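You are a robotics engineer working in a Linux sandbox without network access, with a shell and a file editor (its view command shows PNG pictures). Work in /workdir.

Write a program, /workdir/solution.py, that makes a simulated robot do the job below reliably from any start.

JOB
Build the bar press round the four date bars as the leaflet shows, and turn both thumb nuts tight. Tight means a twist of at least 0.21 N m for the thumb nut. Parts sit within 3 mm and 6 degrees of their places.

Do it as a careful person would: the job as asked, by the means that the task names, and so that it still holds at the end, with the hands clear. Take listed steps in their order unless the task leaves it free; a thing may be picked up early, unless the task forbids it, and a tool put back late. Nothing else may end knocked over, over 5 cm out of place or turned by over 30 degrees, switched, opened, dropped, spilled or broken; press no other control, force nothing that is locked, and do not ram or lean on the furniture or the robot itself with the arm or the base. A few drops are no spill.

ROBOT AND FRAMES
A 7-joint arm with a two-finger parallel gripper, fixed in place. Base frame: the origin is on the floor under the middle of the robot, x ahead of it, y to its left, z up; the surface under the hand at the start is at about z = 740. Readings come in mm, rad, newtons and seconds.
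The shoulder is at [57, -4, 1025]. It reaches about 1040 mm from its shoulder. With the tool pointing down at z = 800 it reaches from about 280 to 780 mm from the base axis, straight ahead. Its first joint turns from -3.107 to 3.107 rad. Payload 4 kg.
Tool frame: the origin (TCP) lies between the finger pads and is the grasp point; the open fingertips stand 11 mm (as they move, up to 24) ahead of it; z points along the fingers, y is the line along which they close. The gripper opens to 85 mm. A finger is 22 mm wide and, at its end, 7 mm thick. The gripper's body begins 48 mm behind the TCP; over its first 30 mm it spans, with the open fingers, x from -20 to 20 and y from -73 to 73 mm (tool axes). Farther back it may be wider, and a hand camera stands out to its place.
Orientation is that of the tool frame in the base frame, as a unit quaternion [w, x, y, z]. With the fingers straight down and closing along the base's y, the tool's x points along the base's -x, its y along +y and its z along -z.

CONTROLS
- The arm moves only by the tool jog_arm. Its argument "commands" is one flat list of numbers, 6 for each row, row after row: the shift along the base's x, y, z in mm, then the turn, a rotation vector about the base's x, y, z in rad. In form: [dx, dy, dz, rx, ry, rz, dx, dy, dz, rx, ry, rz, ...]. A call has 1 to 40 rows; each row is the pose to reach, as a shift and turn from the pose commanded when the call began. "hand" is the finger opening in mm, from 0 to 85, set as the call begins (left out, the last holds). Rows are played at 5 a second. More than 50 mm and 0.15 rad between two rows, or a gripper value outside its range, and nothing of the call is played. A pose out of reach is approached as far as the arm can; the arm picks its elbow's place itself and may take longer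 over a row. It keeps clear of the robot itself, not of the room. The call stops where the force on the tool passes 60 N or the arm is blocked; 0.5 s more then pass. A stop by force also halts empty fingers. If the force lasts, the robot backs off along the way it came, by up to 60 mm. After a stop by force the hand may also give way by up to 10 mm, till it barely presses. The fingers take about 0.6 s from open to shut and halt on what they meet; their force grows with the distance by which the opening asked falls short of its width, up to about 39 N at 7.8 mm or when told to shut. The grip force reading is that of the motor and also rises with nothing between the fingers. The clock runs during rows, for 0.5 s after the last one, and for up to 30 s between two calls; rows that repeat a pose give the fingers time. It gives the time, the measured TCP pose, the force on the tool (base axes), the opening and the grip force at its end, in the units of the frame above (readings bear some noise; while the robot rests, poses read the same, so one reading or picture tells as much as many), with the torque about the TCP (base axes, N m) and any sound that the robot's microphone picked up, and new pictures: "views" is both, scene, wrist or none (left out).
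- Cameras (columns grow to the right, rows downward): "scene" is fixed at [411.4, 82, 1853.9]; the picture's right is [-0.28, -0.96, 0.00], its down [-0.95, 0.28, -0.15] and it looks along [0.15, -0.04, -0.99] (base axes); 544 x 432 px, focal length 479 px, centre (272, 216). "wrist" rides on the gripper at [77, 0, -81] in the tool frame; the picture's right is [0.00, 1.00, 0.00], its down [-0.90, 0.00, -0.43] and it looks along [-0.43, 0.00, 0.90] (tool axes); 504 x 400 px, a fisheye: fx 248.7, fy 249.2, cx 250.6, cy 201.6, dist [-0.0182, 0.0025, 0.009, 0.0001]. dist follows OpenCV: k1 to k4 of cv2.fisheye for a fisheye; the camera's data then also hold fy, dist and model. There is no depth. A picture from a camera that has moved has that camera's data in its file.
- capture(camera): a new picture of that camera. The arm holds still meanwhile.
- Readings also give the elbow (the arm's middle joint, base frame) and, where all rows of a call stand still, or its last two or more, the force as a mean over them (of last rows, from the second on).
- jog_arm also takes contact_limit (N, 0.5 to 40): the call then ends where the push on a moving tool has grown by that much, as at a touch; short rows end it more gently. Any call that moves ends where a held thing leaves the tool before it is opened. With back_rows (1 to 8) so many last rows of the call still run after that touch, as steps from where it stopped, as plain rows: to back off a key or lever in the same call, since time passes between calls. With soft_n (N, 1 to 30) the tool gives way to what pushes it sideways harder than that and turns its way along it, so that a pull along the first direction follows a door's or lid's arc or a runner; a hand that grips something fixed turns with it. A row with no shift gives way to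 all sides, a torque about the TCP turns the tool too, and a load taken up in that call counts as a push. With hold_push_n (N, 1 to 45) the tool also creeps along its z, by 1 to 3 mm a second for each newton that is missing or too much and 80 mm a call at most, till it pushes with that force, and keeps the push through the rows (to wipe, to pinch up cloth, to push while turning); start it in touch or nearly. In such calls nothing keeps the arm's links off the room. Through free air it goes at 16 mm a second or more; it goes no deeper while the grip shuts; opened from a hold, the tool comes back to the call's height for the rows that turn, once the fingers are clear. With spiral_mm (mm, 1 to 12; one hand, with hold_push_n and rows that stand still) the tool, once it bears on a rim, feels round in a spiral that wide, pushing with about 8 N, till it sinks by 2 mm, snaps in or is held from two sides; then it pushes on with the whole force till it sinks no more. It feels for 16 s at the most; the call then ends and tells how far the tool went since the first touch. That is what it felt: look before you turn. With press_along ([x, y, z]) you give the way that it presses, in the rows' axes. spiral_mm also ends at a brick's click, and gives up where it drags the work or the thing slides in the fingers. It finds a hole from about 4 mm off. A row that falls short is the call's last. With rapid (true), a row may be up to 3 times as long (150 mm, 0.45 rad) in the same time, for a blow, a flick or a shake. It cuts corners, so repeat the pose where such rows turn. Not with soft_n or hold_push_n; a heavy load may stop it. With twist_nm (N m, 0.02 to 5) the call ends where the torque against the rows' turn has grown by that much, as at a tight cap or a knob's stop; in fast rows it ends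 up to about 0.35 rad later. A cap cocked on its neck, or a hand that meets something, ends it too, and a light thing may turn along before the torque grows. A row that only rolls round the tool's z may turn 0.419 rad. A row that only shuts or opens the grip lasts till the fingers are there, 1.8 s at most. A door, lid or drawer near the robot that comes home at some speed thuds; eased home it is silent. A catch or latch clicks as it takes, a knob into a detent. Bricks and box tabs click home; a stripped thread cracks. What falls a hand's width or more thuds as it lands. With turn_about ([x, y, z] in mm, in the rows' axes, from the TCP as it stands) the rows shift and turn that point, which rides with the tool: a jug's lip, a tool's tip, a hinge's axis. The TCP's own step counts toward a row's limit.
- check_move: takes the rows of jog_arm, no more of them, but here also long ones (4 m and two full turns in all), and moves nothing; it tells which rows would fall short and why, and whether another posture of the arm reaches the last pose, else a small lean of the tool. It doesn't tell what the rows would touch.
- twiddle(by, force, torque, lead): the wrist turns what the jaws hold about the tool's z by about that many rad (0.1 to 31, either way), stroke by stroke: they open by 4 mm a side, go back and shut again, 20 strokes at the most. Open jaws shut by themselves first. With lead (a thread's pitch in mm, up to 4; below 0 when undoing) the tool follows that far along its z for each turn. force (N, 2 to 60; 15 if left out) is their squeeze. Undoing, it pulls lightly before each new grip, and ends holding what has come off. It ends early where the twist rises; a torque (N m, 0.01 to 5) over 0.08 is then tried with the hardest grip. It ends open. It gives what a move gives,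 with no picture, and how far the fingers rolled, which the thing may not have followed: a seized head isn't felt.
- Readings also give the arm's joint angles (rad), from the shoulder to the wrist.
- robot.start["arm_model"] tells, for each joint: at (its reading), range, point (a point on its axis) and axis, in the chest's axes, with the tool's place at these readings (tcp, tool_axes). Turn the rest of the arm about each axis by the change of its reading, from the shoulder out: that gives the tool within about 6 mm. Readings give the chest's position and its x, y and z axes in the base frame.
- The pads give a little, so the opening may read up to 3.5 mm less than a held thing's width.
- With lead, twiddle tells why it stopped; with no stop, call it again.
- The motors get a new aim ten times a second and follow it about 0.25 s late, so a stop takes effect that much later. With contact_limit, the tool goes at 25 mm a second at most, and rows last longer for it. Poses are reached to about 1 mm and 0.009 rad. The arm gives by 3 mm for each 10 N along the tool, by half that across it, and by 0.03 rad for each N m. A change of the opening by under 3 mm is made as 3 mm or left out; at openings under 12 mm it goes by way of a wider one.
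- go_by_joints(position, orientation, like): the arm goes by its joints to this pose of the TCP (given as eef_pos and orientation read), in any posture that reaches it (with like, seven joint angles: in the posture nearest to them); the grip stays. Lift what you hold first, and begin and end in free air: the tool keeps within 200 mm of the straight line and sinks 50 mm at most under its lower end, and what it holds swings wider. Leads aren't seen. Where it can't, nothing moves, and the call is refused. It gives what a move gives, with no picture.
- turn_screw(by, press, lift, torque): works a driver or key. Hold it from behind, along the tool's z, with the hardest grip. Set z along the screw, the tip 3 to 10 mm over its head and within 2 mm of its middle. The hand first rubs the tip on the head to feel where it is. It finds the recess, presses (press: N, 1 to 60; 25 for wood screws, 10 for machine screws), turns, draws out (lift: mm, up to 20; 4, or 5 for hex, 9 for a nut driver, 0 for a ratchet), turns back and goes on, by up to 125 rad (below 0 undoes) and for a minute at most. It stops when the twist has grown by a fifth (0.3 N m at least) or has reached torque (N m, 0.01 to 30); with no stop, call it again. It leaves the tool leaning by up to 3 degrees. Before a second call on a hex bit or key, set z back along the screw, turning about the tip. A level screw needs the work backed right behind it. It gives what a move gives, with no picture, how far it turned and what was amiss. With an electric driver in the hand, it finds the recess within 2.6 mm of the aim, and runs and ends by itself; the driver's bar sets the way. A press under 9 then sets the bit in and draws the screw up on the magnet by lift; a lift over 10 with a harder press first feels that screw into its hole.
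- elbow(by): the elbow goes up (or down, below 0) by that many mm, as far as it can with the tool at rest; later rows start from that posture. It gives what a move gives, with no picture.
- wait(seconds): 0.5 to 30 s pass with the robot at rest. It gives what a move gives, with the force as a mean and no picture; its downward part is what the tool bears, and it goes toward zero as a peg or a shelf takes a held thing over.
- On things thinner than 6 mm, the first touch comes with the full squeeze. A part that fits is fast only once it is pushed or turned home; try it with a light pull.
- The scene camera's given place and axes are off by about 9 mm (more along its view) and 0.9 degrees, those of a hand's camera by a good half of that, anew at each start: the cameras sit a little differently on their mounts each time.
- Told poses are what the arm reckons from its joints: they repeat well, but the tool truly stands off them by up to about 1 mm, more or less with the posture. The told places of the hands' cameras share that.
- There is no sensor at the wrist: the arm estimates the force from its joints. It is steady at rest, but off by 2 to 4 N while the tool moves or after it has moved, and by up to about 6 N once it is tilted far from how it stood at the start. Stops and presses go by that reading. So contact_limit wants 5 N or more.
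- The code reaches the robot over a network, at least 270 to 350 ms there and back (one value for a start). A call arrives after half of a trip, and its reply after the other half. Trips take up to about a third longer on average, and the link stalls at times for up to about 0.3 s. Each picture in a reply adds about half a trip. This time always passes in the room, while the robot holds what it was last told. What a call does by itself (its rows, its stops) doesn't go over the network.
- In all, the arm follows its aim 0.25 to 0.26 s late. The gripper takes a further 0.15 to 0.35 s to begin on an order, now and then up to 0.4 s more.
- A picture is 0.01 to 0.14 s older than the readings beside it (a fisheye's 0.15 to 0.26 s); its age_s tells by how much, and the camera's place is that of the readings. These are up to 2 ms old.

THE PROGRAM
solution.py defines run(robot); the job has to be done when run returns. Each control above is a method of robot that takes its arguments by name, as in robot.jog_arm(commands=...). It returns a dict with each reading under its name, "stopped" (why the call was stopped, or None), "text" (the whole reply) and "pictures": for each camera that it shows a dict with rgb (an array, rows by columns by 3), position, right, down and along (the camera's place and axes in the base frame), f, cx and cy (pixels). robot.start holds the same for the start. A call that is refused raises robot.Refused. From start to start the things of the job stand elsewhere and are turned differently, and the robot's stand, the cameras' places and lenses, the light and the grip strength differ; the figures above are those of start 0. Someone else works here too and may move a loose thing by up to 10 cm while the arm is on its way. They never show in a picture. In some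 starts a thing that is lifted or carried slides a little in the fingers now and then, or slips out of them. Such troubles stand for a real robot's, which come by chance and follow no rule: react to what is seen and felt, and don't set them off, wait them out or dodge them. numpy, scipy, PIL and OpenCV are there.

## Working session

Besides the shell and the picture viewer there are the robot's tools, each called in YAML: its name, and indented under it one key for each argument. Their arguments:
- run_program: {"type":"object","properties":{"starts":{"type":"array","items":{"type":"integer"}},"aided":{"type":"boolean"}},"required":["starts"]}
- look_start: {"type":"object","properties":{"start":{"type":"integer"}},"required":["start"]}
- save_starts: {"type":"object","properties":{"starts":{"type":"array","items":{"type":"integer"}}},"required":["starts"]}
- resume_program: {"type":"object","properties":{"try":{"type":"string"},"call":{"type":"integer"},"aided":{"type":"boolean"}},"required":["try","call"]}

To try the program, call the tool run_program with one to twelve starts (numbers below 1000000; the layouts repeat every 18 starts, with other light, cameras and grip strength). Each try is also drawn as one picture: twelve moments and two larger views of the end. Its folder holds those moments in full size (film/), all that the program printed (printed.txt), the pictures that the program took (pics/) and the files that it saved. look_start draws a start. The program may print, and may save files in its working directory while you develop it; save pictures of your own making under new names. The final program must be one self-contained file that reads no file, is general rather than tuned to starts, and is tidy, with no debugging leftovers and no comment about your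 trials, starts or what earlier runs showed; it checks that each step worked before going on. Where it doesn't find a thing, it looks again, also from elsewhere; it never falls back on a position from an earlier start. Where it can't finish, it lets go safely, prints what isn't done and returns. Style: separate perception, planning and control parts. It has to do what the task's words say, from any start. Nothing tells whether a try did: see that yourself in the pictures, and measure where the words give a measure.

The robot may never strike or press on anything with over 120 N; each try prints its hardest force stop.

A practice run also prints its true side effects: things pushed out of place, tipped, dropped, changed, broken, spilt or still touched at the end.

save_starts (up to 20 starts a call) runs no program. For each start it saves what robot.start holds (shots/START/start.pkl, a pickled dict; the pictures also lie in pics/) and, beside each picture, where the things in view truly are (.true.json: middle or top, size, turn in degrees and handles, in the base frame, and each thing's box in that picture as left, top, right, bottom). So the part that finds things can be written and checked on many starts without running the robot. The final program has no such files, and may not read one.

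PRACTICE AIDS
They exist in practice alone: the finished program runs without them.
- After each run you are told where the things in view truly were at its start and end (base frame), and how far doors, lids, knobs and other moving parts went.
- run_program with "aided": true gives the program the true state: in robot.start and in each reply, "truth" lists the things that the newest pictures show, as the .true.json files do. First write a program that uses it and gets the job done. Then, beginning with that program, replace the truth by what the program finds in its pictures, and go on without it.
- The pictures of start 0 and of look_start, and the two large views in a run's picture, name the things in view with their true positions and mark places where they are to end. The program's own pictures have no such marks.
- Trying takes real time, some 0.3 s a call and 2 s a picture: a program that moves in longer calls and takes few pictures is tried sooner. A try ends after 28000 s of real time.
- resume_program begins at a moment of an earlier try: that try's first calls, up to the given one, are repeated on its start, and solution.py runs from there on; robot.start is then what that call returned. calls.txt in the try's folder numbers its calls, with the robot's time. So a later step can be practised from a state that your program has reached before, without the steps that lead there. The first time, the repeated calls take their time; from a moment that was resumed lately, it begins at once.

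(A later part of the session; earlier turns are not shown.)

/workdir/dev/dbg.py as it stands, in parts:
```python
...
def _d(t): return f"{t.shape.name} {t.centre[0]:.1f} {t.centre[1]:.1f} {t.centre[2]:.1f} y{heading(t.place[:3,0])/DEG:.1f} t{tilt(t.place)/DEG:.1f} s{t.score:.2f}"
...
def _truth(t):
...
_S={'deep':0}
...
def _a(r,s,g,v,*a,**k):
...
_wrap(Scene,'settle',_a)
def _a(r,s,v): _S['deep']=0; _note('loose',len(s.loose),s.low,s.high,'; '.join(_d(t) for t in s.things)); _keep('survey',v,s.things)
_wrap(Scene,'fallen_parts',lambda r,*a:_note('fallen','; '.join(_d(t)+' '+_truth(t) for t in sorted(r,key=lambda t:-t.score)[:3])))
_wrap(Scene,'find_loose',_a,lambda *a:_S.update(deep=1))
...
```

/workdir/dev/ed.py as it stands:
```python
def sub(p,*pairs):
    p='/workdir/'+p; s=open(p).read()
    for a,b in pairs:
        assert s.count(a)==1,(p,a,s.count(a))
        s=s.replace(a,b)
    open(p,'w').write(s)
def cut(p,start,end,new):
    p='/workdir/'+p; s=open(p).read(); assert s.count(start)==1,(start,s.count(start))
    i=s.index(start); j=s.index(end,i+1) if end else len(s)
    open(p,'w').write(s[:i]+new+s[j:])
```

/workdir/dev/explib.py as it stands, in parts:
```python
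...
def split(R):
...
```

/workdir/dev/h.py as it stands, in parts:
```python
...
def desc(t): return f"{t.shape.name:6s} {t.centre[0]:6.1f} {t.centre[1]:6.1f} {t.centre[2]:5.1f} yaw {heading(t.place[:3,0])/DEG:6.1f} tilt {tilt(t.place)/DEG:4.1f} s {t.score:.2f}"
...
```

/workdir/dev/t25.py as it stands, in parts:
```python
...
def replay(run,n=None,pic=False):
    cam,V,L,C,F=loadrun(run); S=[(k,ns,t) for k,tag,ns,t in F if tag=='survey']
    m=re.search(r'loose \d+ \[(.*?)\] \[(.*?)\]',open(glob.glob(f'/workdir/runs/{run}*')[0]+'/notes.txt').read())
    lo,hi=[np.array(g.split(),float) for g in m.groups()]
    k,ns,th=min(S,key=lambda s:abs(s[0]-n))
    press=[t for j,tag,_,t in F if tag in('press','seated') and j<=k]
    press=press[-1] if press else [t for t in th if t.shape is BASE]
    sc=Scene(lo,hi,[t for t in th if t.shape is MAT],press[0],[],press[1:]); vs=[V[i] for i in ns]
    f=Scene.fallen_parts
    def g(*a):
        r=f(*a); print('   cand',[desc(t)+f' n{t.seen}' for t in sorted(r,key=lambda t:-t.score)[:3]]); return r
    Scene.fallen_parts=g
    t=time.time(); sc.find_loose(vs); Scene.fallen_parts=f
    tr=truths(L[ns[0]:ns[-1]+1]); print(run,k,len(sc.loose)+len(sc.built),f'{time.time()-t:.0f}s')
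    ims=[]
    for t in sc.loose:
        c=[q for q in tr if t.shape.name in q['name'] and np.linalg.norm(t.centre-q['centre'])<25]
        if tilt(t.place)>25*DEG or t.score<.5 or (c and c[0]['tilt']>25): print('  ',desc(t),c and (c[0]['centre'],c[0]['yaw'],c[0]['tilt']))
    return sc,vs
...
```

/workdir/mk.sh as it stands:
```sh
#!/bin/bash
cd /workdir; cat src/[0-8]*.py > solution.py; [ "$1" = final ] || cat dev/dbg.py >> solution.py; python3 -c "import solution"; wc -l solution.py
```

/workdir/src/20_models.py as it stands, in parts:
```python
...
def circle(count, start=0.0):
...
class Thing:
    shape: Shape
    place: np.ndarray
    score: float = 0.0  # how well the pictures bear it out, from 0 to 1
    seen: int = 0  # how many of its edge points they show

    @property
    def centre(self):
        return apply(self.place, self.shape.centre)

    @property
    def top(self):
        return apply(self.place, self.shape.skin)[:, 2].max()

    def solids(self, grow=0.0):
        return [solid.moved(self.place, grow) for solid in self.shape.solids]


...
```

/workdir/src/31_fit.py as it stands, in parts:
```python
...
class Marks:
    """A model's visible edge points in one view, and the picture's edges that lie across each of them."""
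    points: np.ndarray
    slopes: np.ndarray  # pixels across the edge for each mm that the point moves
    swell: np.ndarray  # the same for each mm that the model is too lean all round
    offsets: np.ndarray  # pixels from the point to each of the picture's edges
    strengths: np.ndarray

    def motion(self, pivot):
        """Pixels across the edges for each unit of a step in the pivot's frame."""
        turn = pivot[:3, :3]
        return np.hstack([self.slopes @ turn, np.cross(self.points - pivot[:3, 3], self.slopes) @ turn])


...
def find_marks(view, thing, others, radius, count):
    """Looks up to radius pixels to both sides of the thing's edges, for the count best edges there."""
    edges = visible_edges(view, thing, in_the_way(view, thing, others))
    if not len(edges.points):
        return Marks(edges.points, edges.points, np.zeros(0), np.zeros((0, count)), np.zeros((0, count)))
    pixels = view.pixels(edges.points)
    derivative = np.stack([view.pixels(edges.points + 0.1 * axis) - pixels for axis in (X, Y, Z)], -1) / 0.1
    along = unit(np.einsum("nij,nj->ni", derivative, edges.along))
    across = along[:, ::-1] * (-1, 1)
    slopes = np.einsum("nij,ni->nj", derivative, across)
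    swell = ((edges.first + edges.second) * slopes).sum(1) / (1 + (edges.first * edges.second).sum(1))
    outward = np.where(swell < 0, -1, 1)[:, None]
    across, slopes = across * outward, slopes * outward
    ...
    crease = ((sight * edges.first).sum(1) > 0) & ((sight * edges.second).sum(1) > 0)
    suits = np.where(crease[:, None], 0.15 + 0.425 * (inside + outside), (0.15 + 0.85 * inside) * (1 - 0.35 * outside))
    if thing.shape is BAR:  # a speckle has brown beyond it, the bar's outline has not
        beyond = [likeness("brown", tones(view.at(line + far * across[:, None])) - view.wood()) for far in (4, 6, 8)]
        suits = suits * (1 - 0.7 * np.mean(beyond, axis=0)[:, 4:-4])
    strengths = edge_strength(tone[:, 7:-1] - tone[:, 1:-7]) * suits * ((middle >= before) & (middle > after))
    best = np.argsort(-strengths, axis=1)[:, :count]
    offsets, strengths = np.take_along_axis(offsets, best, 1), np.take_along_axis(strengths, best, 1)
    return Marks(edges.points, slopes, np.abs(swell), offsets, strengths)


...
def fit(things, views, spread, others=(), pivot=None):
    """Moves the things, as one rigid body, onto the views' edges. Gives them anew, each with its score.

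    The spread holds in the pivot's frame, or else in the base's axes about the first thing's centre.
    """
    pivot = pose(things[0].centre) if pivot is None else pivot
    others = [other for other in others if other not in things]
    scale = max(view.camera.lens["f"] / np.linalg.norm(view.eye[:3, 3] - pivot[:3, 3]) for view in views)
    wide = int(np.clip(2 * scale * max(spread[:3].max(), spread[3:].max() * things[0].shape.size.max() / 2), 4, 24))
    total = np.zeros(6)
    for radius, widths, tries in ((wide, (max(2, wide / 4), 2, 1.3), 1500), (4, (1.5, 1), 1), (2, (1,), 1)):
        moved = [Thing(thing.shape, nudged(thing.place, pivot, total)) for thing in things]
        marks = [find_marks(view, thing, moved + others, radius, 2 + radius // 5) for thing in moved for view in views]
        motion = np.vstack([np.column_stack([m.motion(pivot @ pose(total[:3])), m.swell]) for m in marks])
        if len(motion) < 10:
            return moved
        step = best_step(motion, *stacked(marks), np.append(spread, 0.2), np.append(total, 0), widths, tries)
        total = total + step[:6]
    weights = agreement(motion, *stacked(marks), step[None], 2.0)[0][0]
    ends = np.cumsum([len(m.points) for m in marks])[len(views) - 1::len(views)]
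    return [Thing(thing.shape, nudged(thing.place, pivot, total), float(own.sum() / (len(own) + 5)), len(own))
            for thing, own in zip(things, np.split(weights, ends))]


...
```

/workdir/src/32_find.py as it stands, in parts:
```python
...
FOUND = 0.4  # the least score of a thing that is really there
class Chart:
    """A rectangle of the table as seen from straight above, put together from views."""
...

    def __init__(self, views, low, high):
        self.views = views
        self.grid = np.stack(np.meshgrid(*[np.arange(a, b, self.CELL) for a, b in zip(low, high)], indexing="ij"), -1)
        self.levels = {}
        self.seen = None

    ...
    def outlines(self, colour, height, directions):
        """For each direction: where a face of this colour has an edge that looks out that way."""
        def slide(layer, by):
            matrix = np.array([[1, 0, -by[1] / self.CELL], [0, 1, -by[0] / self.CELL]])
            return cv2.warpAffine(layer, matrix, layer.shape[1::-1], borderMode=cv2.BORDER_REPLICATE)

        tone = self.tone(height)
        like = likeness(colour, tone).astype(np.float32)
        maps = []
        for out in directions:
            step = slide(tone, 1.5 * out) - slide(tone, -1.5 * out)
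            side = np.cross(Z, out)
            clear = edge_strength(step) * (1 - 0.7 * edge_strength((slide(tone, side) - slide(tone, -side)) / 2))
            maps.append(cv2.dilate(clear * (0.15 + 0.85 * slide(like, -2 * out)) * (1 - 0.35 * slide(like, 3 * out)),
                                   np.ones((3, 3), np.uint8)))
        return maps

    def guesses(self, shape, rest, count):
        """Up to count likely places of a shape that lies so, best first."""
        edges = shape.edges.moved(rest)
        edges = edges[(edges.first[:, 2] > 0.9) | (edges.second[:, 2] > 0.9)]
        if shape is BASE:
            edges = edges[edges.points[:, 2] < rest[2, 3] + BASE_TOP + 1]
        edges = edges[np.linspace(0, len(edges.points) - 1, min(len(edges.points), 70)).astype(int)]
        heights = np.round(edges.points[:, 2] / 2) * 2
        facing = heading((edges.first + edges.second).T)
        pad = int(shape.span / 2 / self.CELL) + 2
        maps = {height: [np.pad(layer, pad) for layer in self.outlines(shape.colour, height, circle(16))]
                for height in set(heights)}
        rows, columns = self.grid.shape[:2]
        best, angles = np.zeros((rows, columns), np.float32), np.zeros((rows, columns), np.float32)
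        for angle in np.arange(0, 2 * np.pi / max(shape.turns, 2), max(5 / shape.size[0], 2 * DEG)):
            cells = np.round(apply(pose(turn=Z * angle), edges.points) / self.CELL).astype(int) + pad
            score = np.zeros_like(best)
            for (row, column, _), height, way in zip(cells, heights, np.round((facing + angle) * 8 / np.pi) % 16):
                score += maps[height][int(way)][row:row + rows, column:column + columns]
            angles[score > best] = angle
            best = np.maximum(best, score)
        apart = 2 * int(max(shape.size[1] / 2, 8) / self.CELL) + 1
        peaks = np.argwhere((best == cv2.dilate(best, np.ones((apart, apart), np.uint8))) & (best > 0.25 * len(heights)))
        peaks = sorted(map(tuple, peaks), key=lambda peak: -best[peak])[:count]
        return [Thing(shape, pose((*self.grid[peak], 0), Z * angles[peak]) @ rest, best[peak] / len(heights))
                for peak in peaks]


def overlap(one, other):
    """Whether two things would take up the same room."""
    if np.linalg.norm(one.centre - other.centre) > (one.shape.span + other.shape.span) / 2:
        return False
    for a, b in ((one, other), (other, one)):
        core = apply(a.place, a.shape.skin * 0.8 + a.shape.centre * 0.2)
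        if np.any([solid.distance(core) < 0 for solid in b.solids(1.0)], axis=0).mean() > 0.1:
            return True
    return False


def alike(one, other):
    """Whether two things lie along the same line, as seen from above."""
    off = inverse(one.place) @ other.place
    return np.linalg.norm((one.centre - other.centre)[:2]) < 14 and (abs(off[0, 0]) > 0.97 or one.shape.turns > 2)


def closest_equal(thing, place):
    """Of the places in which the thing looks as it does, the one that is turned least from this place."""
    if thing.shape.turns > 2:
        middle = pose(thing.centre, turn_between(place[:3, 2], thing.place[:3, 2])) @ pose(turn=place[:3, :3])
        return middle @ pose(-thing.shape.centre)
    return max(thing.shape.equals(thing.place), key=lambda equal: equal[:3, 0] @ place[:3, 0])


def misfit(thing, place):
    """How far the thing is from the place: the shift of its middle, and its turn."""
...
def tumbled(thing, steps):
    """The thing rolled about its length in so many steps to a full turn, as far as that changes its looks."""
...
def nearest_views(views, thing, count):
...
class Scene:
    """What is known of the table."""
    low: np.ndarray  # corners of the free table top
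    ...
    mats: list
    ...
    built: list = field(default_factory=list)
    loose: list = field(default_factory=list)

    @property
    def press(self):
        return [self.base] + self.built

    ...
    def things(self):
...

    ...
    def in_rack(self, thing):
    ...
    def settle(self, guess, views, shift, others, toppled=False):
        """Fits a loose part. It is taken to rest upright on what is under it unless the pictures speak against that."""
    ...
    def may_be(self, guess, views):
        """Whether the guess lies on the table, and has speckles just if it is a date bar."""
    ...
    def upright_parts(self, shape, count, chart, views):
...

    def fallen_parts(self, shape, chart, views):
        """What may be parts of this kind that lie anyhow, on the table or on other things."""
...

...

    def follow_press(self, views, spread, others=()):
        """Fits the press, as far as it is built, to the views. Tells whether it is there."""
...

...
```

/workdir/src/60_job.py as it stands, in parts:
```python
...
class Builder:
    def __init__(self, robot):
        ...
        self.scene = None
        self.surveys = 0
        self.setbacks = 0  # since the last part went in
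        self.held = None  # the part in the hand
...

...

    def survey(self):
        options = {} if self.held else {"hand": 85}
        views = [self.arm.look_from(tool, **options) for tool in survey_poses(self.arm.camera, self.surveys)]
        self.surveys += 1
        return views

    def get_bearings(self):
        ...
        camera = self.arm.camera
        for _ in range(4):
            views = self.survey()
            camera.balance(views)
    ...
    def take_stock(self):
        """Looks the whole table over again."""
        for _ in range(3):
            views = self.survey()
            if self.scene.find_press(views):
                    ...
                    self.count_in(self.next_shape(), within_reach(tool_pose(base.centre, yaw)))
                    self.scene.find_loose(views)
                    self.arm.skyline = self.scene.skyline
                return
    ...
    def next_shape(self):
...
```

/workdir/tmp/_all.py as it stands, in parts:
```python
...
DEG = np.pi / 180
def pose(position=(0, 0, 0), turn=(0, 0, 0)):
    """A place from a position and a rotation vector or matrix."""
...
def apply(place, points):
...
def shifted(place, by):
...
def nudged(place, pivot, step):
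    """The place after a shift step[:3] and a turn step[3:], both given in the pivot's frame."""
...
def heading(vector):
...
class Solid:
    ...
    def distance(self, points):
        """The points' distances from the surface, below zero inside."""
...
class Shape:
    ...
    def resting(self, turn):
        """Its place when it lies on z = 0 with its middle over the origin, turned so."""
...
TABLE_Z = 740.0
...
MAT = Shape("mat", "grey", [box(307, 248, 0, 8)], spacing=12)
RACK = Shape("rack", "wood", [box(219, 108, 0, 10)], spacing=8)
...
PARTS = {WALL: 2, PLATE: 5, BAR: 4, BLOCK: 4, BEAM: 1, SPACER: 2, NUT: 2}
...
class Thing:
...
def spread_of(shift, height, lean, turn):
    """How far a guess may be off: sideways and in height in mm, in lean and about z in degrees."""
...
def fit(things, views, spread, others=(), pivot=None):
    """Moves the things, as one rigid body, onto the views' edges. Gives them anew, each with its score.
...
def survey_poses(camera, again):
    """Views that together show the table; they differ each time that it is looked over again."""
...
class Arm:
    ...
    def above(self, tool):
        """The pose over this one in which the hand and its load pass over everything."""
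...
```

View /workdir/tmp/a.png

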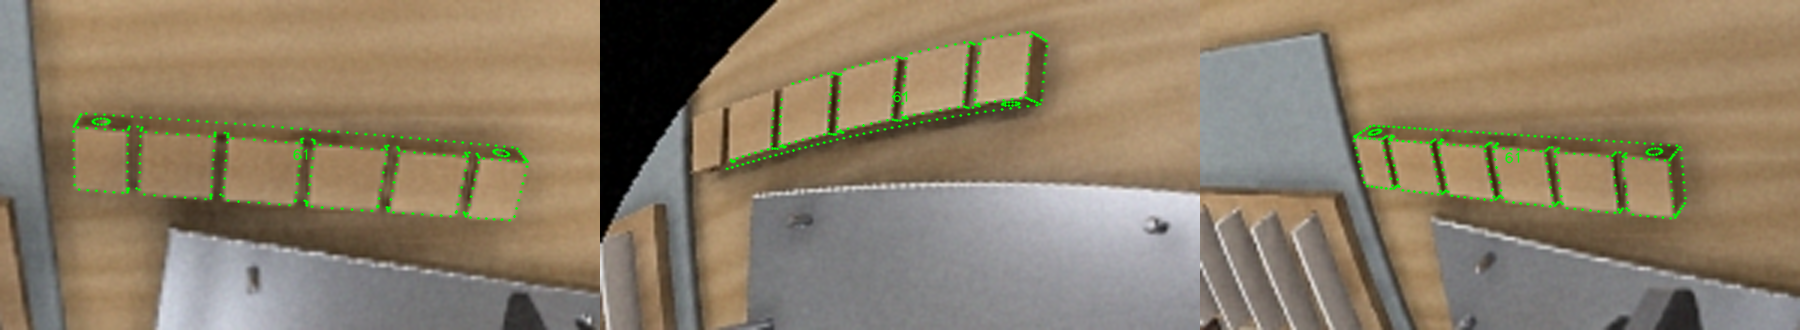

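```bash
cd /workdir/dev; python3 - <<'E'
from ed import *
sub('src/32_find.py',
('''    def __init__(self, views, low, high):
        self.views = views
''','''    def __init__(self, views, low, high, earlier=None):
        self.views = views
        self.earlier = earlier and Chart(earlier, low, high)  # outlines that these views show too hardly count
'''),
('''                                   np.ones((3, 3), np.uint8)))
        return maps
''','''                                   np.ones((3, 3), np.uint8)))
        if self.earlier:
            maps = [np.maximum(new - old, 0.2 * new) for new, old in zip(maps, self.earlier.outlines(colour, height, directions))]
        return maps
'''),
('(best > 0.25 * len(heights))','(best > 0.15 * len(heights))'),
('''    loose: list = field(default_factory=list)
''','''    loose: list = field(default_factory=list)
    first_views: list = field(default_factory=list)  # of the table before anything was touched
    first_loose: list = field(default_factory=list)
'''))
cut('src/32_find.py','    def fallen_parts(self','    def follow_press(self','''    def fallen_parts(self, shape, views):
        """What may be parts of this kind that lie anyhow, on the table or on other things."""
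        chart = Chart(views, self.low - 30, self.high + 30, self.first_views)
        guesses, apart, found = [], [], []
        for height, rest in itertools.product((4, 18, 36), tumbled(Thing(shape, pose()), 4)[:4]):
            guesses += chart.guesses(shape, shifted(shape.resting(rest.place[:3, :3]), Z * (TABLE_Z + height)), 6)
        for guess in sorted(guesses, key=lambda guess: -guess.score):
            taken = [thing for thing in self.built if thing.shape is shape] + apart
            if self.may_be(guess, views) and not any(alike(guess, other) for other in taken):
                apart.append(guess)
        for guess in apart[:6]:
            near, others = nearest_views(views, guess, 3), self.racks + self.press
            fits = [fit([start], near, spread_of(5, 8, 10, 5), others)[0] for start in tumbled(guess, 8)]
            found.append(self.settle(max(fits, key=lambda thing: thing.score), near, 2, others))
        return [thing for thing in found if self.credit(thing) > 0.25]

    def credit(self, thing):
        """The thing's score, less what the first views showed of its edges when no such thing lay there."""
        if not self.first_views or any(alike(thing, old) and misfit(thing, old.place)[0] < 5
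                                       for old in self.first_loose if old.shape is thing.shape):
            return thing.score + 0.2 * self.in_rack(thing)
        earlier = fit([thing], nearest_views(self.first_views, thing, 3), spread_of(0.3, 0.3, 0.2, 0.2))[0]
        return thing.score - 0.7 * earlier.score

    def find_loose(self, views, dropped=None):
        """Finds the rack and all parts that are not built in yet; one of the dropped kind may lie anyhow."""
        chart = Chart(views, self.low - 30, self.high + 30)
        self.racks = [fit([rack], nearest_views(views, rack, 3), spread_of(4, 0.3, 0, 3))[0]
                      for rack in chart.guesses(RACK, pose(Z * (TABLE_Z + MAT.size[2])), 1)]
        missing = {shape: count - sum(thing.shape is shape for thing in self.built) for shape, count in PARTS.items()}
        found = [thing for shape, count in missing.items() if count for thing in self.upright_parts(shape, count, chart, views)]
        found += self.fallen_parts(dropped, views) if dropped else []
        self.loose = []
        for thing in sorted([thing for thing in found if thing.score > FOUND], key=self.credit, reverse=True):
            if missing[thing.shape] and not any(overlap(thing, other) for other in self.built + self.loose):
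                self.loose.append(thing)
                missing[thing.shape] -= 1
        if not self.first_views:
            self.first_views, self.first_loose = views, [replace(thing) for thing in self.loose]

''')
sub('src/60_job.py',('''                    self.scene.find_loose(views)
                    self.arm''','''                    self.scene.find_loose(views, self.next_shape())
                    self.arm'''),
('survey_poses(self.arm.camera, self.surveys)]\n        self.surveys += 1\n','survey_poses(self.arm.camera, again)]\n'),
('    def survey(self):','    def survey(self, again):'),('        self.surveys = 0\n',''),
('''        for _ in range(4):
            views = self.survey()''','''        for again in range(4):
            views = self.survey(again)'''),
('''        for _ in range(3):
            views = self.survey()''','''        for again in range(3):
            views = self.survey(self.setbacks + again)'''))
sub('dev/dbg.py',("def _a(r,s,v): _S['deep']=0;","def _a(r,s,v,*a): _S['deep']=0;"),("_d(t)+' '+_truth(t) for t in sorted(r,key=lambda t:-t.score)[:3]","_d(t)+' c%.2f '%a[0].credit(t)+_truth(t) for t in sorted(r,key=lambda t:-a[0].credit(t))[:3]"))
sub('dev/t25.py',("    f=Scene.fallen_parts\n","    f=Scene.fallen_parts; sc.first_views=[V[i] for i in S[0][1]]; sc.first_loose=[t for t in S[0][2] if t.shape in PARTS]\n    b=[t.shape for t in sc.built]; shape=next(s for s,c in PARTS.items() if b.count(s)<c)\n"),
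("[desc(t)+f' n{t.seen}' for t in sorted(r,key=lambda t:-t.score)[:3]]","[desc(t)+f' c{sc.credit(t):.2f}' for t in sorted(r,key=lambda t:-sc.credit(t))[:3]]"),("sc.find_loose(vs)","sc.find_loose(vs,shape)"))
E
python3 t25.py 015_start7:53 015_start7:63 015_start3:35 014_start5:64 014_start5:82 014_start5:107 014_start5:185; grep -A0 "truly, at the end" ../runs/014_start5/*.txt | head -1 | cut -c1-600
```

```text
   cand ['wall    387.3  369.6 775.2 yaw   86.4 tilt 59.8 s 0.73 c0.52', 'wall    388.0  396.4 776.1 yaw   86.0 tilt 59.8 s 0.70 c0.51', 'wall    392.4  429.8 784.1 yaw   85.9 tilt 60.2 s 0.64 c0.49']
015_start7 53 20 40s
   wall    387.3  369.6 775.2 yaw   86.4 tilt 59.8 s 0.73 []
   cand ['wall    459.9   73.1 764.3 yaw   79.7 tilt  0.0 s 0.52 c0.50', 'wall    468.4  120.2 764.3 yaw -100.2 tilt  0.0 s 0.52 c0.48', 'wall    455.9   51.4 764.2 yaw -100.3 tilt  0.0 s 0.50 c0.46']
015_start7 63 20 41s
   wall    381.0  -26.4 786.7 yaw   84.6 tilt 70.9 s 0.54 []
   cand ['wall    687.9  138.5 738.1 yaw   90.7 tilt 82.2 s 0.53 c0.28', 'wall    687.2  173.8 736.9 yaw   90.7 tilt 82.1 s 0.54 c0.27']
015_start3 35 20 38s
   cand ['plate   607.6  363.3 763.2 yaw -179.7 tilt  0.0 s 0.72 c0.92', 'plate   608.4  407.6 763.1 yaw  180.0 tilt  0.0 s 0.69 c0.89', 'plate   608.9  225.7 764.5 yaw  179.5 tilt 20.4 s 0.65 c0.33']
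014_start5 65 20 21s
   cand ['plate   608.6  363.7 763.0 yaw    0.0 tilt  1.4 s 0.72 c0.92', 'plate   612.2  251.3 760.0 yaw    4.3 tilt 90.0 s 0.70 c0.58', 'plate   792.2  149.5 780.8 yaw   87.9 tilt 19.2 s 0.62 c0.40']
014_start5 81 20 20s
   plate   612.2  251.3 760.0 yaw    4.3 tilt 90.0 s 0.70 ([612.0, 252.0, 760.0], 177.0, 90)
   cand ['plate   612.0  251.3 760.2 yaw    4.2 tilt 90.0 s 0.74 c0.63', 'plate   612.0  251.3 760.2 yaw    4.2 tilt 90.0 s 0.74 c0.63', 'plate   488.7  473.6 794.2 yaw    4.1 tilt 27.7 s 0.40 c0.31']
014_start5 107 20 18s
   plate   612.0  251.3 760.2 yaw    4.2 tilt 90.0 s 0.74 ([612.0, 252.0, 760.0], 176.0, 90)
   cand ['plate   608.8   15.1 766.4 yaw   81.6 tilt  0.0 s 0.65 c0.62', 'plate   611.2  251.2 759.6 yaw    4.3 tilt 90.0 s 0.74 c0.62', 'plate   611.2  251.2 759.6 yaw    4.3 tilt 90.0 s 0.74 c0.61']
014_start5 193 20 19s
   plate   611.2  251.2 759.6 yaw    4.3 tilt 90.0 s 0.74 ([612.0, 252.0, 760.0], -177.0, 90)
```

```bash
cd /workdir/dev; python3 - <<'E'
from ed import *
sub('src/20_models.py',('    seen: int = 0  # how many of its edge points they show\n','    seen: int = 0  # how many of its edge points they show\n    across: float = 0.0  # the score of only those edges that run across it\n'))
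sub('src/31_fit.py',('    strengths: np.ndarray\n\n    def motion','    strengths: np.ndarray\n    across: np.ndarray  # which of the points lie on edges that run across the model\n\n    def motion'),
('return Marks(edges.points, edges.points, np.zeros(0), np.zeros((0, count)), np.zeros((0, count)))','return Marks(edges.points, edges.points, np.zeros(0), np.zeros((0, count)), np.zeros((0, count)), edges.smooth)'),
('return Marks(edges.points, slopes, np.abs(swell), offsets, strengths)','return Marks(edges.points, slopes, np.abs(swell), offsets, strengths, np.abs(edges.along @ thing.place[:3, 0]) < 0.7)'),
('''    return [Thing(thing.shape, nudged(thing.place, pivot, total), float(own.sum() / (len(own) + 5)), len(own))
            for thing, own in zip(things, np.split(weights, ends))]''','''    across = np.concatenate([m.across for m in marks])
    return [Thing(thing.shape, nudged(thing.place, pivot, total), own.sum() / (len(own) + 5), len(own),
                  own[which].sum() / (which.sum() + 5))
            for thing, own, which in zip(things, np.split(weights, ends), np.split(across, ends))]'''))
cut('src/32_find.py','        edges = edges[np.linspace(0, len(edges.points) - 1','def overlap(one, other):','''        lengthwise = np.abs(edges.along[:, 0]) > 0.7
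        groups = [np.flatnonzero(lengthwise == flag) for flag in (True, False)]
        edges = edges[np.concatenate([group[np.linspace(0, len(group) - 1, 32).astype(int)] for group in groups])]
        heights = np.round(edges.points[:, 2] / 2) * 2
        facing = heading((edges.first + edges.second).T)
        pad = int(shape.span / 2 / self.CELL) + 2
        maps = {height: [np.pad(layer, pad) for layer in self.outlines(shape.colour, height, circle(16))]
                for height in set(heights)}
        rows, columns = self.grid.shape[:2]
        best, angles = np.zeros((2, rows, columns), np.float32)
        turns = 2 if rest[2, 2] < 0.5 else max(shape.turns, 2)
        for angle in np.arange(0, 2 * np.pi / turns, max(5 / shape.size[0], 2 * DEG)):
            cells = np.round(apply(pose(turn=Z * angle), edges.points) / self.CELL).astype(int) + pad
            ways = np.round((facing + angle) * 8 / np.pi).astype(int) % 16
            sums = np.zeros((2, rows, columns), np.float32)
            for k, (row, column, _) in enumerate(cells):
                sums[k // 32] += maps[heights[k]][ways[k]][row:row + rows, column:column + columns]
            score = np.sqrt(sums[0] * sums[1]) / 32  # neither sides nor ends count for much alone
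            angles[score > best] = angle
            best = np.maximum(best, score)
        apart = 2 * int(max(shape.size[1] / 2, 8) / self.CELL) + 1
        peaks = np.argwhere((best == cv2.dilate(best, np.ones((apart, apart), np.uint8))) & (best > 0.15))
        peaks = sorted(map(tuple, peaks), key=lambda peak: -best[peak])[:count]
        return [Thing(shape, pose((*self.grid[peak], 0), Z * angles[peak]) @ rest, best[peak]) for peak in peaks]


''')
cut('src/32_find.py','def alike(one, other):','def closest_equal','''def alike(one, other):
    """Whether two things of a kind lie along the same line and overlap, as seen from above."""
    way, along = (one.centre - other.centre) * (1, 1, 0), one.place[:3, 0]
    if one.shape.turns > 2:
        return np.linalg.norm(way) < 10
    return (abs(along @ other.place[:3, 0]) > 0.97 and abs(way @ along) < one.shape.size[0] / 2
            and np.linalg.norm(np.cross(way, along)) < 12)


''')
cut('src/32_find.py','        return [thing for thing in found if self.credit(thing) > 0.25]','    def find_loose','''        return [thing for thing in found if self.supported(thing) and self.credit(thing) > 0.25]

    def supported(self, thing):
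        """Whether the thing touches something, and doesn't reach into the table."""
        points = apply(thing.place, thing.shape.skin)
        gaps = [solid.distance(points).min() for other in self.things for solid in other.solids()]
        return points[:, 2].min() > TABLE_Z - 4 and min(*gaps, points[:, 2].min() - TABLE_Z) < 4

    def credit(self, thing):
        """How sure the thing is, less what the first views showed of its edges when no such thing lay there."""
        sure = np.sqrt(thing.score * thing.across)
        if not self.first_views or any(old.shape is thing.shape and max(misfit(thing, old.place) / np.array([5, 0.2])) < 1
                                       for old in self.first_loose):
            return sure + 0.2 * self.in_rack(thing)
        earlier = fit([thing], nearest_views(self.first_views, thing, 3), spread_of(0.3, 0.3, 0.2, 0.2))[0]
        return sure - 0.5 * np.sqrt(earlier.score * earlier.across)

''')
E
python3 t25.py 015_start7:53 015_start7:63 015_start7:73 014_start5:82 & cat t2.py | head -40; wait
```

```text
from h import *
ims=[]
for s in map(int,sys.argv[1:]):
    cam,vs,L=load(f'/workdir/runs/011_start{s}/log.pkl'); t0=time.time(); S=vs[1:7]
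    cam.balance(S); sc=find_scene(S)
    sc.base=calibrate(cam,sc.base,vs[7:10] if s in (26,30,35) else vs[7:])
    sc.mats=[fit([m],S,spread_of(4,.1,0,2))[0] for m in sc.mats]
    sc.find_loose(S); keep=sc.things[2:]
    print(s,sc.low,sc.high,len(sc.loose),round(time.time()-t0),' '.join(f'{t.shape.name[:3]}{t.score*100:.0f}'+(f't{tilt(t.place)/DEG:.0f}' if tilt(t.place)>.02 else '') for t in sorted(keep,key=lambda t:t.shape.name)))
    for t in truths(L):
        k=min(keep,key=lambda k:np.linalg.norm(k.centre-t['centre'])); e=k.centre-t['centre']; ti=tilt(k.place)/DEG
        if k.shape is BAR: ti=min(ti,180-ti)
        if np.abs(e).max()>2.5 or k.shape.name not in t['name'].replace('bridge','beam') or abs(ti-t['tilt'])>4: print('   off',t['name'],t['centre'],t['yaw'],t['tilt'],desc(k))
    ims+=[show(vs[i],sc.things,2,(60,0,444,290)) for i in (5,3)]
save(ims[:6],'../tmp/a.png',2)
   cand []
015_start7 53 20 41s
   wall    615.0  137.1 760.0 yaw   85.5 tilt 17.6 s 0.42 ([621.0, 131.0, 748.0], 85.0, 90)
   cand ['wall    621.4  130.9 747.6 yaw   85.6 tilt 90.0 s 0.61 c0.54', 'wall    451.8 -463.3 773.4 yaw    5.7 tilt 118.4 s 0.39 c0.28']
015_start7 63 20 40s
   wall    621.4  130.9 747.6 yaw   85.6 tilt 90.0 s 0.61 ([621.0, 131.0, 748.0], 85.0, 90)
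   cand ['wall    621.4  130.9 747.6 yaw   85.5 tilt 90.0 s 0.61 c0.53', 'wall    621.4  130.9 747.6 yaw   85.5 tilt 90.0 s 0.61 c0.53']
015_start7 73 20 39s
   wall    621.4  130.9 747.6 yaw   85.5 tilt 90.0 s 0.61 ([621.0, 131.0, 748.0], 85.0, 90)
   cand ['plate   608.5  363.8 763.0 yaw    0.0 tilt  1.9 s 0.73 c0.85', 'plate   608.2  407.5 763.4 yaw  179.6 tilt  0.0 s 0.69 c0.80', 'plate   612.2  251.3 760.0 yaw    4.3 tilt 90.0 s 0.70 c0.67']
014_start5 81 20 18s
   plate   612.2  251.3 760.0 yaw    4.3 tilt 90.0 s 0.70 ([612.0, 252.0, 760.0], 177.0, 90)
```

```bash
cd /workdir; ls; wc -l src/*; cat mk.sh; cat dev/drops.txt; cat src/10_geometry.py src/20_models.py
```

```text
dev
mk.sh
mont.py
nn.sh
pics
pr.sh
runs
shots
solution.py
src
start0
tmp
  131 src/10_geometry.py
  167 src/20_models.py
  103 src/30_camera.py
  169 src/31_fit.py
  372 src/32_find.py
  394 src/40_plan.py
   99 src/50_arm.py
  375 src/60_job.py
 1810 total
#!/bin/bash
cd /workdir; cat src/[0-8]*.py > solution.py; [ "$1" = final ] || cat dev/dbg.py >> solution.py; python3 -c "import solution"; wc -l solution.py
_DROP={}
"""Builds the bar press round four date bars and turns both thumb nuts tight.

The file has five parts: geometry, models of the things, perception (hand camera only), planning and
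control. Lengths are in mm and angles in rad. A "place" is a 4x4 matrix from a thing's frame to the
robot's base frame.
"""
import functools
import itertools
from dataclasses import dataclass, field, replace

import cv2
import numpy as np
from scipy import ndimage
from scipy.optimize import linprog
from scipy.spatial.transform import Rotation

# ======================================================================================================
# Geometry
# ======================================================================================================

X, Y, Z = np.eye(3)
DEG = np.pi / 180


def pose(position=(0, 0, 0), turn=(0, 0, 0)):
    """A place from a position and a rotation vector or matrix."""
    turn = np.asarray(turn, float)
    place = np.eye(4)
    place[:3, :3] = turn if turn.ndim == 2 else cv2.Rodrigues(turn)[0]
    place[:3, 3] = position
    return place


def inverse(place):
    return pose(-place[:3, :3].T @ place[:3, 3], place[:3, :3].T)


def apply(place, points):
    return np.asarray(points, float) @ place[:3, :3].T + place[:3, 3]


def shifted(place, by):
    return pose(by) @ place


def nudged(place, pivot, step):
    """The place after a shift step[:3] and a turn step[3:], both given in the pivot's frame."""
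    return pivot @ pose(step[:3], step[3:6]) @ inverse(pivot) @ place


def rotation_vector(place):
    return Rotation.from_matrix(place[:3, :3]).as_rotvec()


def tilt(place):
    """The angle between the frame's z axis and the vertical."""
    return np.arccos(np.clip(place[2, 2], -1, 1))


def heading(vector):
    return np.arctan2(vector[1], vector[0])


def wrap(angle):
    return (angle + np.pi) % (2 * np.pi) - np.pi


def unit(vectors):
    return vectors / (np.linalg.norm(vectors, axis=-1, keepdims=True) + 1e-12)


def turn_between(a, b):
    """The rotation vector that takes the unit vector a to b by the shortest way."""
    axis = np.cross(a, b)
    return unit(axis) * np.arctan2(np.linalg.norm(axis), a @ b)


def ramp(value, zero, one):
    return np.clip((value - zero) / (one - zero), 0, 1)


@dataclass
class Solid:
    """A box, or a cylinder along z, round the origin of its place."""
    place: np.ndarray
    half: np.ndarray
    round: bool = False

    def moved(self, place, grow=0.0):
        return Solid(place @ self.place, self.half + grow, self.round)

    def distance(self, points):
        """The points' distances from the surface, below zero inside."""
        local = np.abs((points - self.place[:3, 3]) @ self.place[:3, :3])
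        if self.round:
            beyond = np.stack([np.hypot(local[:, 0], local[:, 1]) - self.half[0], local[:, 2] - self.half[2]], 1)
        else:
            beyond = local - self.half
        return np.linalg.norm(np.maximum(beyond, 0), axis=1) + np.minimum(beyond.max(1), 0)

    def hides(self, eye, points):
        """Which of the points it hides from the eye."""
        start = (eye - self.place[:3, 3]) @ self.place[:3, :3]
        rays = (points - eye) @ self.place[:3, :3] + 1e-9
        low, high = (-self.half - start) / rays, (self.half - start) / rays
        enter, leave = np.minimum(low, high).max(1), np.maximum(low, high).min(1)
        if self.round:
            square = (rays[:, :2] ** 2).sum(1)
            nearest = -(rays[:, :2] @ start[:2]) / square
            chord = np.sqrt(np.maximum(nearest ** 2 - (start[:2] @ start[:2] - self.half[0] ** 2) / square, 0))
            enter, leave = np.maximum(enter, nearest - chord), np.minimum(leave, nearest + chord)
        return np.maximum(enter, 0) < np.minimum(leave, 1)

    def surface(self, spacing):
        """Points that cover its surface."""
        counts = np.ceil(2 * self.half / spacing).astype(int) + 1
        grid = np.stack(np.meshgrid(*[np.linspace(-1, 1, n) for n in counts]), -1).reshape(-1, 3)
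        grid = grid[np.abs(grid).max(1) > 0.999]
        if self.round:
            grid[:, :2] = unit(grid[:, :2]) * np.abs(grid[:, :2]).max(1, keepdims=True)
        return apply(self.place, grid * self.half)


def box(length, width, bottom, top, x=0.0, y=0.0):
    return Solid(pose((x, y, (bottom + top) / 2)), np.array([length, width, top - bottom]) / 2)


def post(diameter, bottom, top, x=0.0, y=0.0):
    return Solid(pose((x, y, (bottom + top) / 2)), np.array([diameter, diameter, top - bottom]) / 2, True)


# ======================================================================================================
# Models of the things and of the hand
# ======================================================================================================

@dataclass
class Edges:
    """Points on edges, with the edge's direction and the normals of the two faces that meet there."""
    points: np.ndarray
    along: np.ndarray
    first: np.ndarray
    second: np.ndarray
    smooth: np.ndarray  # lines on a round face, which only show where they form its outline

    def __getitem__(self, which):
        return Edges(*[column[which] for column in vars(self).values()])

    def moved(self, place):
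        turn = place[:3, :3].T
        return Edges(apply(place, self.points), self.along @ turn, self.first @ turn, self.second @ turn, self.smooth)


def stations(half, spacing):
    count = max(4, round(2 * half / spacing))
    return ((np.arange(count) + 0.5) / count * 2 - 1) * half


def circle(count, start=0.0):
    angles = (np.arange(count) + start) * 2 * np.pi / count
    return np.stack([np.cos(angles), np.sin(angles), 0 * angles], 1)


def rim(centre, radius, face, spacing, hole=False):
    for out in circle(max(12, round(2 * np.pi * radius / spacing))):
        yield centre + radius * out, np.cross(Z, out), face, -out if hole else out, False


def edges_of(solid, spacing):
    centre, half = solid.place[:3, 3], solid.half
    if solid.round:
        for face in (Z, -Z):
            yield from rim(centre + face * half[2], half[0], face, spacing)
        for out, before, after in zip(circle(32), circle(32, -0.5), circle(32, 0.5)):
            for height in stations(half[2], spacing):
                yield centre + half[0] * out + height * Z, Z, before, after, True
        return
    for along, one, two in ((X, Y, Z), (Y, X, Z), (Z, X, Y)):
        for first, second in itertools.product((one, -one), (two, -two)):
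            for station in stations(half @ along, spacing):
                yield centre + (first + second) * half + station * along, along, first, second, False


@dataclass(eq=False)
class Shape:
    """A kind of thing. Its origin is under its middle, x runs along it and z is up as it is built in."""
    name: str
    colour: str
    solids: list
    holes: tuple = ()  # x and diameter of holes that run through along z
    spacing: float = 4.0
    turns: int = 2  # in how many turns about z it looks the same
    rounding: float = 0.0  # how far inside of its solids its outline runs

    def __post_init__(self):
        corners = np.array([s.place[:3, 3] + side * s.half for s in self.solids for side in (-1, 1)])
        self.size = np.ptp(corners, axis=0)
        self.span = np.linalg.norm(self.size)
        self.centre = Z * self.size[2] / 2
        self.skin = np.vstack([solid.surface(self.spacing) for solid in self.solids])
        rows = [row for solid in self.solids for row in edges_of(solid.moved(pose(), -self.rounding), self.spacing)]
        edges = Edges(*map(np.array, zip(*rows)))
        filled = sum(self.contains(edges.points + (self.rounding + 0.2) * (a * edges.first + b * edges.second))
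                     for a, b in ((1, 1), (1, -1), (-1, 1)))
        rows = [row for row, count in zip(rows, filled) if row[4] or count in (0, 2)]
        for (x, diameter), (height, face) in itertools.product(self.holes, ((self.size[2], Z), (0, -Z))):
            rows += rim(x * X + height * Z, diameter / 2, face, 1.5, hole=True)
        self.edges = Edges(*map(np.array, zip(*rows)))

    def contains(self, points):
        return np.any([solid.distance(points) < 0 for solid in self.solids], axis=0).astype(int)

    def equals(self, place):
        """The places in which it looks the same as in this one."""
        return [place @ pose(turn=Z * 2 * np.pi * k / self.turns) for k in range(self.turns)]

    def resting(self, turn):
        """Its place when it lies on z = 0 with its middle over the origin, turned so."""
        place = pose(turn=turn) @ pose(-self.centre)
        return shifted(place, -Z * apply(place, self.skin)[:, 2].min())


TABLE_Z = 740.0
STUD_X, STUD_TOP = 108.0, 102.0
PIN_X, PIN_Y = 85.0, 48.0
BASE_TOP = 10.0
GROOVES = (0.0, -35.0, 35.0, -70.0, 70.0)
CELLS = (-17.5, 17.5, -52.5, 52.5)
RACK_SLOTS = (-88.0, -44.0, 0.0, 44.0, 88.0)

MAT = Shape("mat", "grey", [box(307, 248, 0, 8)], spacing=12)
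RACK = Shape("rack", "wood", [box(219, 108, 0, 10)], spacing=8)
BASE = Shape("base", "grey",
             [box(249.1, 123.8, 0, BASE_TOP)]
             + [post(7.6, BASE_TOP, STUD_TOP, x) for x in (-STUD_X, STUD_X)]
             + [post(5.3, BASE_TOP, 25, x, y) for x in (-PIN_X, PIN_X) for y in (-PIN_Y, PIN_Y)], spacing=5)
BASE.edges = BASE.edges[BASE.edges.points[:, 2] > BASE_TOP - 0.1]  # its sides mirror the table
WALL = Shape("wall", "wood",
             [box(190, 11, 0, 28, y=-2.5)]
             + [box(29.8, 7, 0, 28, x, 4.5) for x in CELLS] + [box(22.4, 7, 0, 28, x, 4.5) for x in (-83.8, 83.8)],
             holes=((-PIN_X, 6.8), (PIN_X, 6.8)), turns=1)
PLATE = Shape("plate", "white", [box(88, 3.7, 0, 32)])
BAR = Shape("bar", "brown", [box(75, 27, 0, 20)], spacing=3, rounding=0.9)
BLOCK = Shape("block", "brown", [box(78, 29, 0, 12), box(42.8, 18, 11.5, 34)], spacing=3, rounding=0.45)
BEAM = Shape("beam", "grey", [box(244, 28, 0, 14)], holes=((-STUD_X, 10), (STUD_X, 10)), spacing=5)
SPACER = Shape("spacer", "black", [post(22, 0, 12)], holes=((0, 9.4),), spacing=2, turns=24)
NUT = Shape("nut", "brass", [post(16, 0, 5), post(29.5, 5, 16)], holes=((0, 8.7),), spacing=2, turns=24)
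PARTS = {WALL: 2, PLATE: 5, BAR: 4, BLOCK: 4, BEAM: 1, SPACER: 2, NUT: 2}
ONE_WAY_UP = (BLOCK, NUT)


@dataclass(eq=False)
class Thing:
    shape: Shape
    place: np.ndarray
    score: float = 0.0  # how well the pictures bear it out, from 0 to 1
    seen: int = 0  # how many of its edge points they show
    across: float = 0.0  # the score of only those edges that run across it

    @property
    def centre(self):
        return apply(self.place, self.shape.centre)

    @property
    def top(self):
        return apply(self.place, self.shape.skin)[:, 2].max()

    def solids(self, grow=0.0):
        return [solid.moved(self.place, grow) for solid in self.shape.solids]


def finger_reach(gap):
    """How far the fingertips stand ahead of the TCP."""
    return 24.3 - 57.15 * (1 - np.sqrt(1 - (gap / 114.3 - 0.1) ** 2))


def link(start, end, width, thickness):
    """A link of a finger between two joints, which are given as y and z in the tool's frame."""
    start, end = np.array([0, *start]), np.array([0, *end])
    return Solid(pose((start + end) / 2, X * np.arctan2(end[2] - start[2], end[1] - start[1])),
                 np.array([width, np.linalg.norm(end - start) + thickness, thickness]) / 2)


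def gripper(gap):
    """The fingers and the palm in the tool's frame."""
    tip, inner = finger_reach(gap), gap / 2
    solids = [box(40, 84, -80, -50)]
    for side in (-1, 1):
        knuckle = (side * (inner + 25.5), tip - 51.3)
        solids += [box(22, 7.6, tip - 38, tip, y=side * (inner + 3.8)),
                   link((side * (inner + 7.5), tip - 42), knuckle, 27, 11),
                   link(knuckle, (side * (55.5 + 0.08 * gap), -64 - 0.28 * gap), 27, 11),
                   link((side * 13, -77.5), (side * (inner + 7.5), tip - 44.4), 39, 12)]
    return solids


WRIST = [post(88, -330, -80), box(65, 80, -130, -66, x=72)]
```

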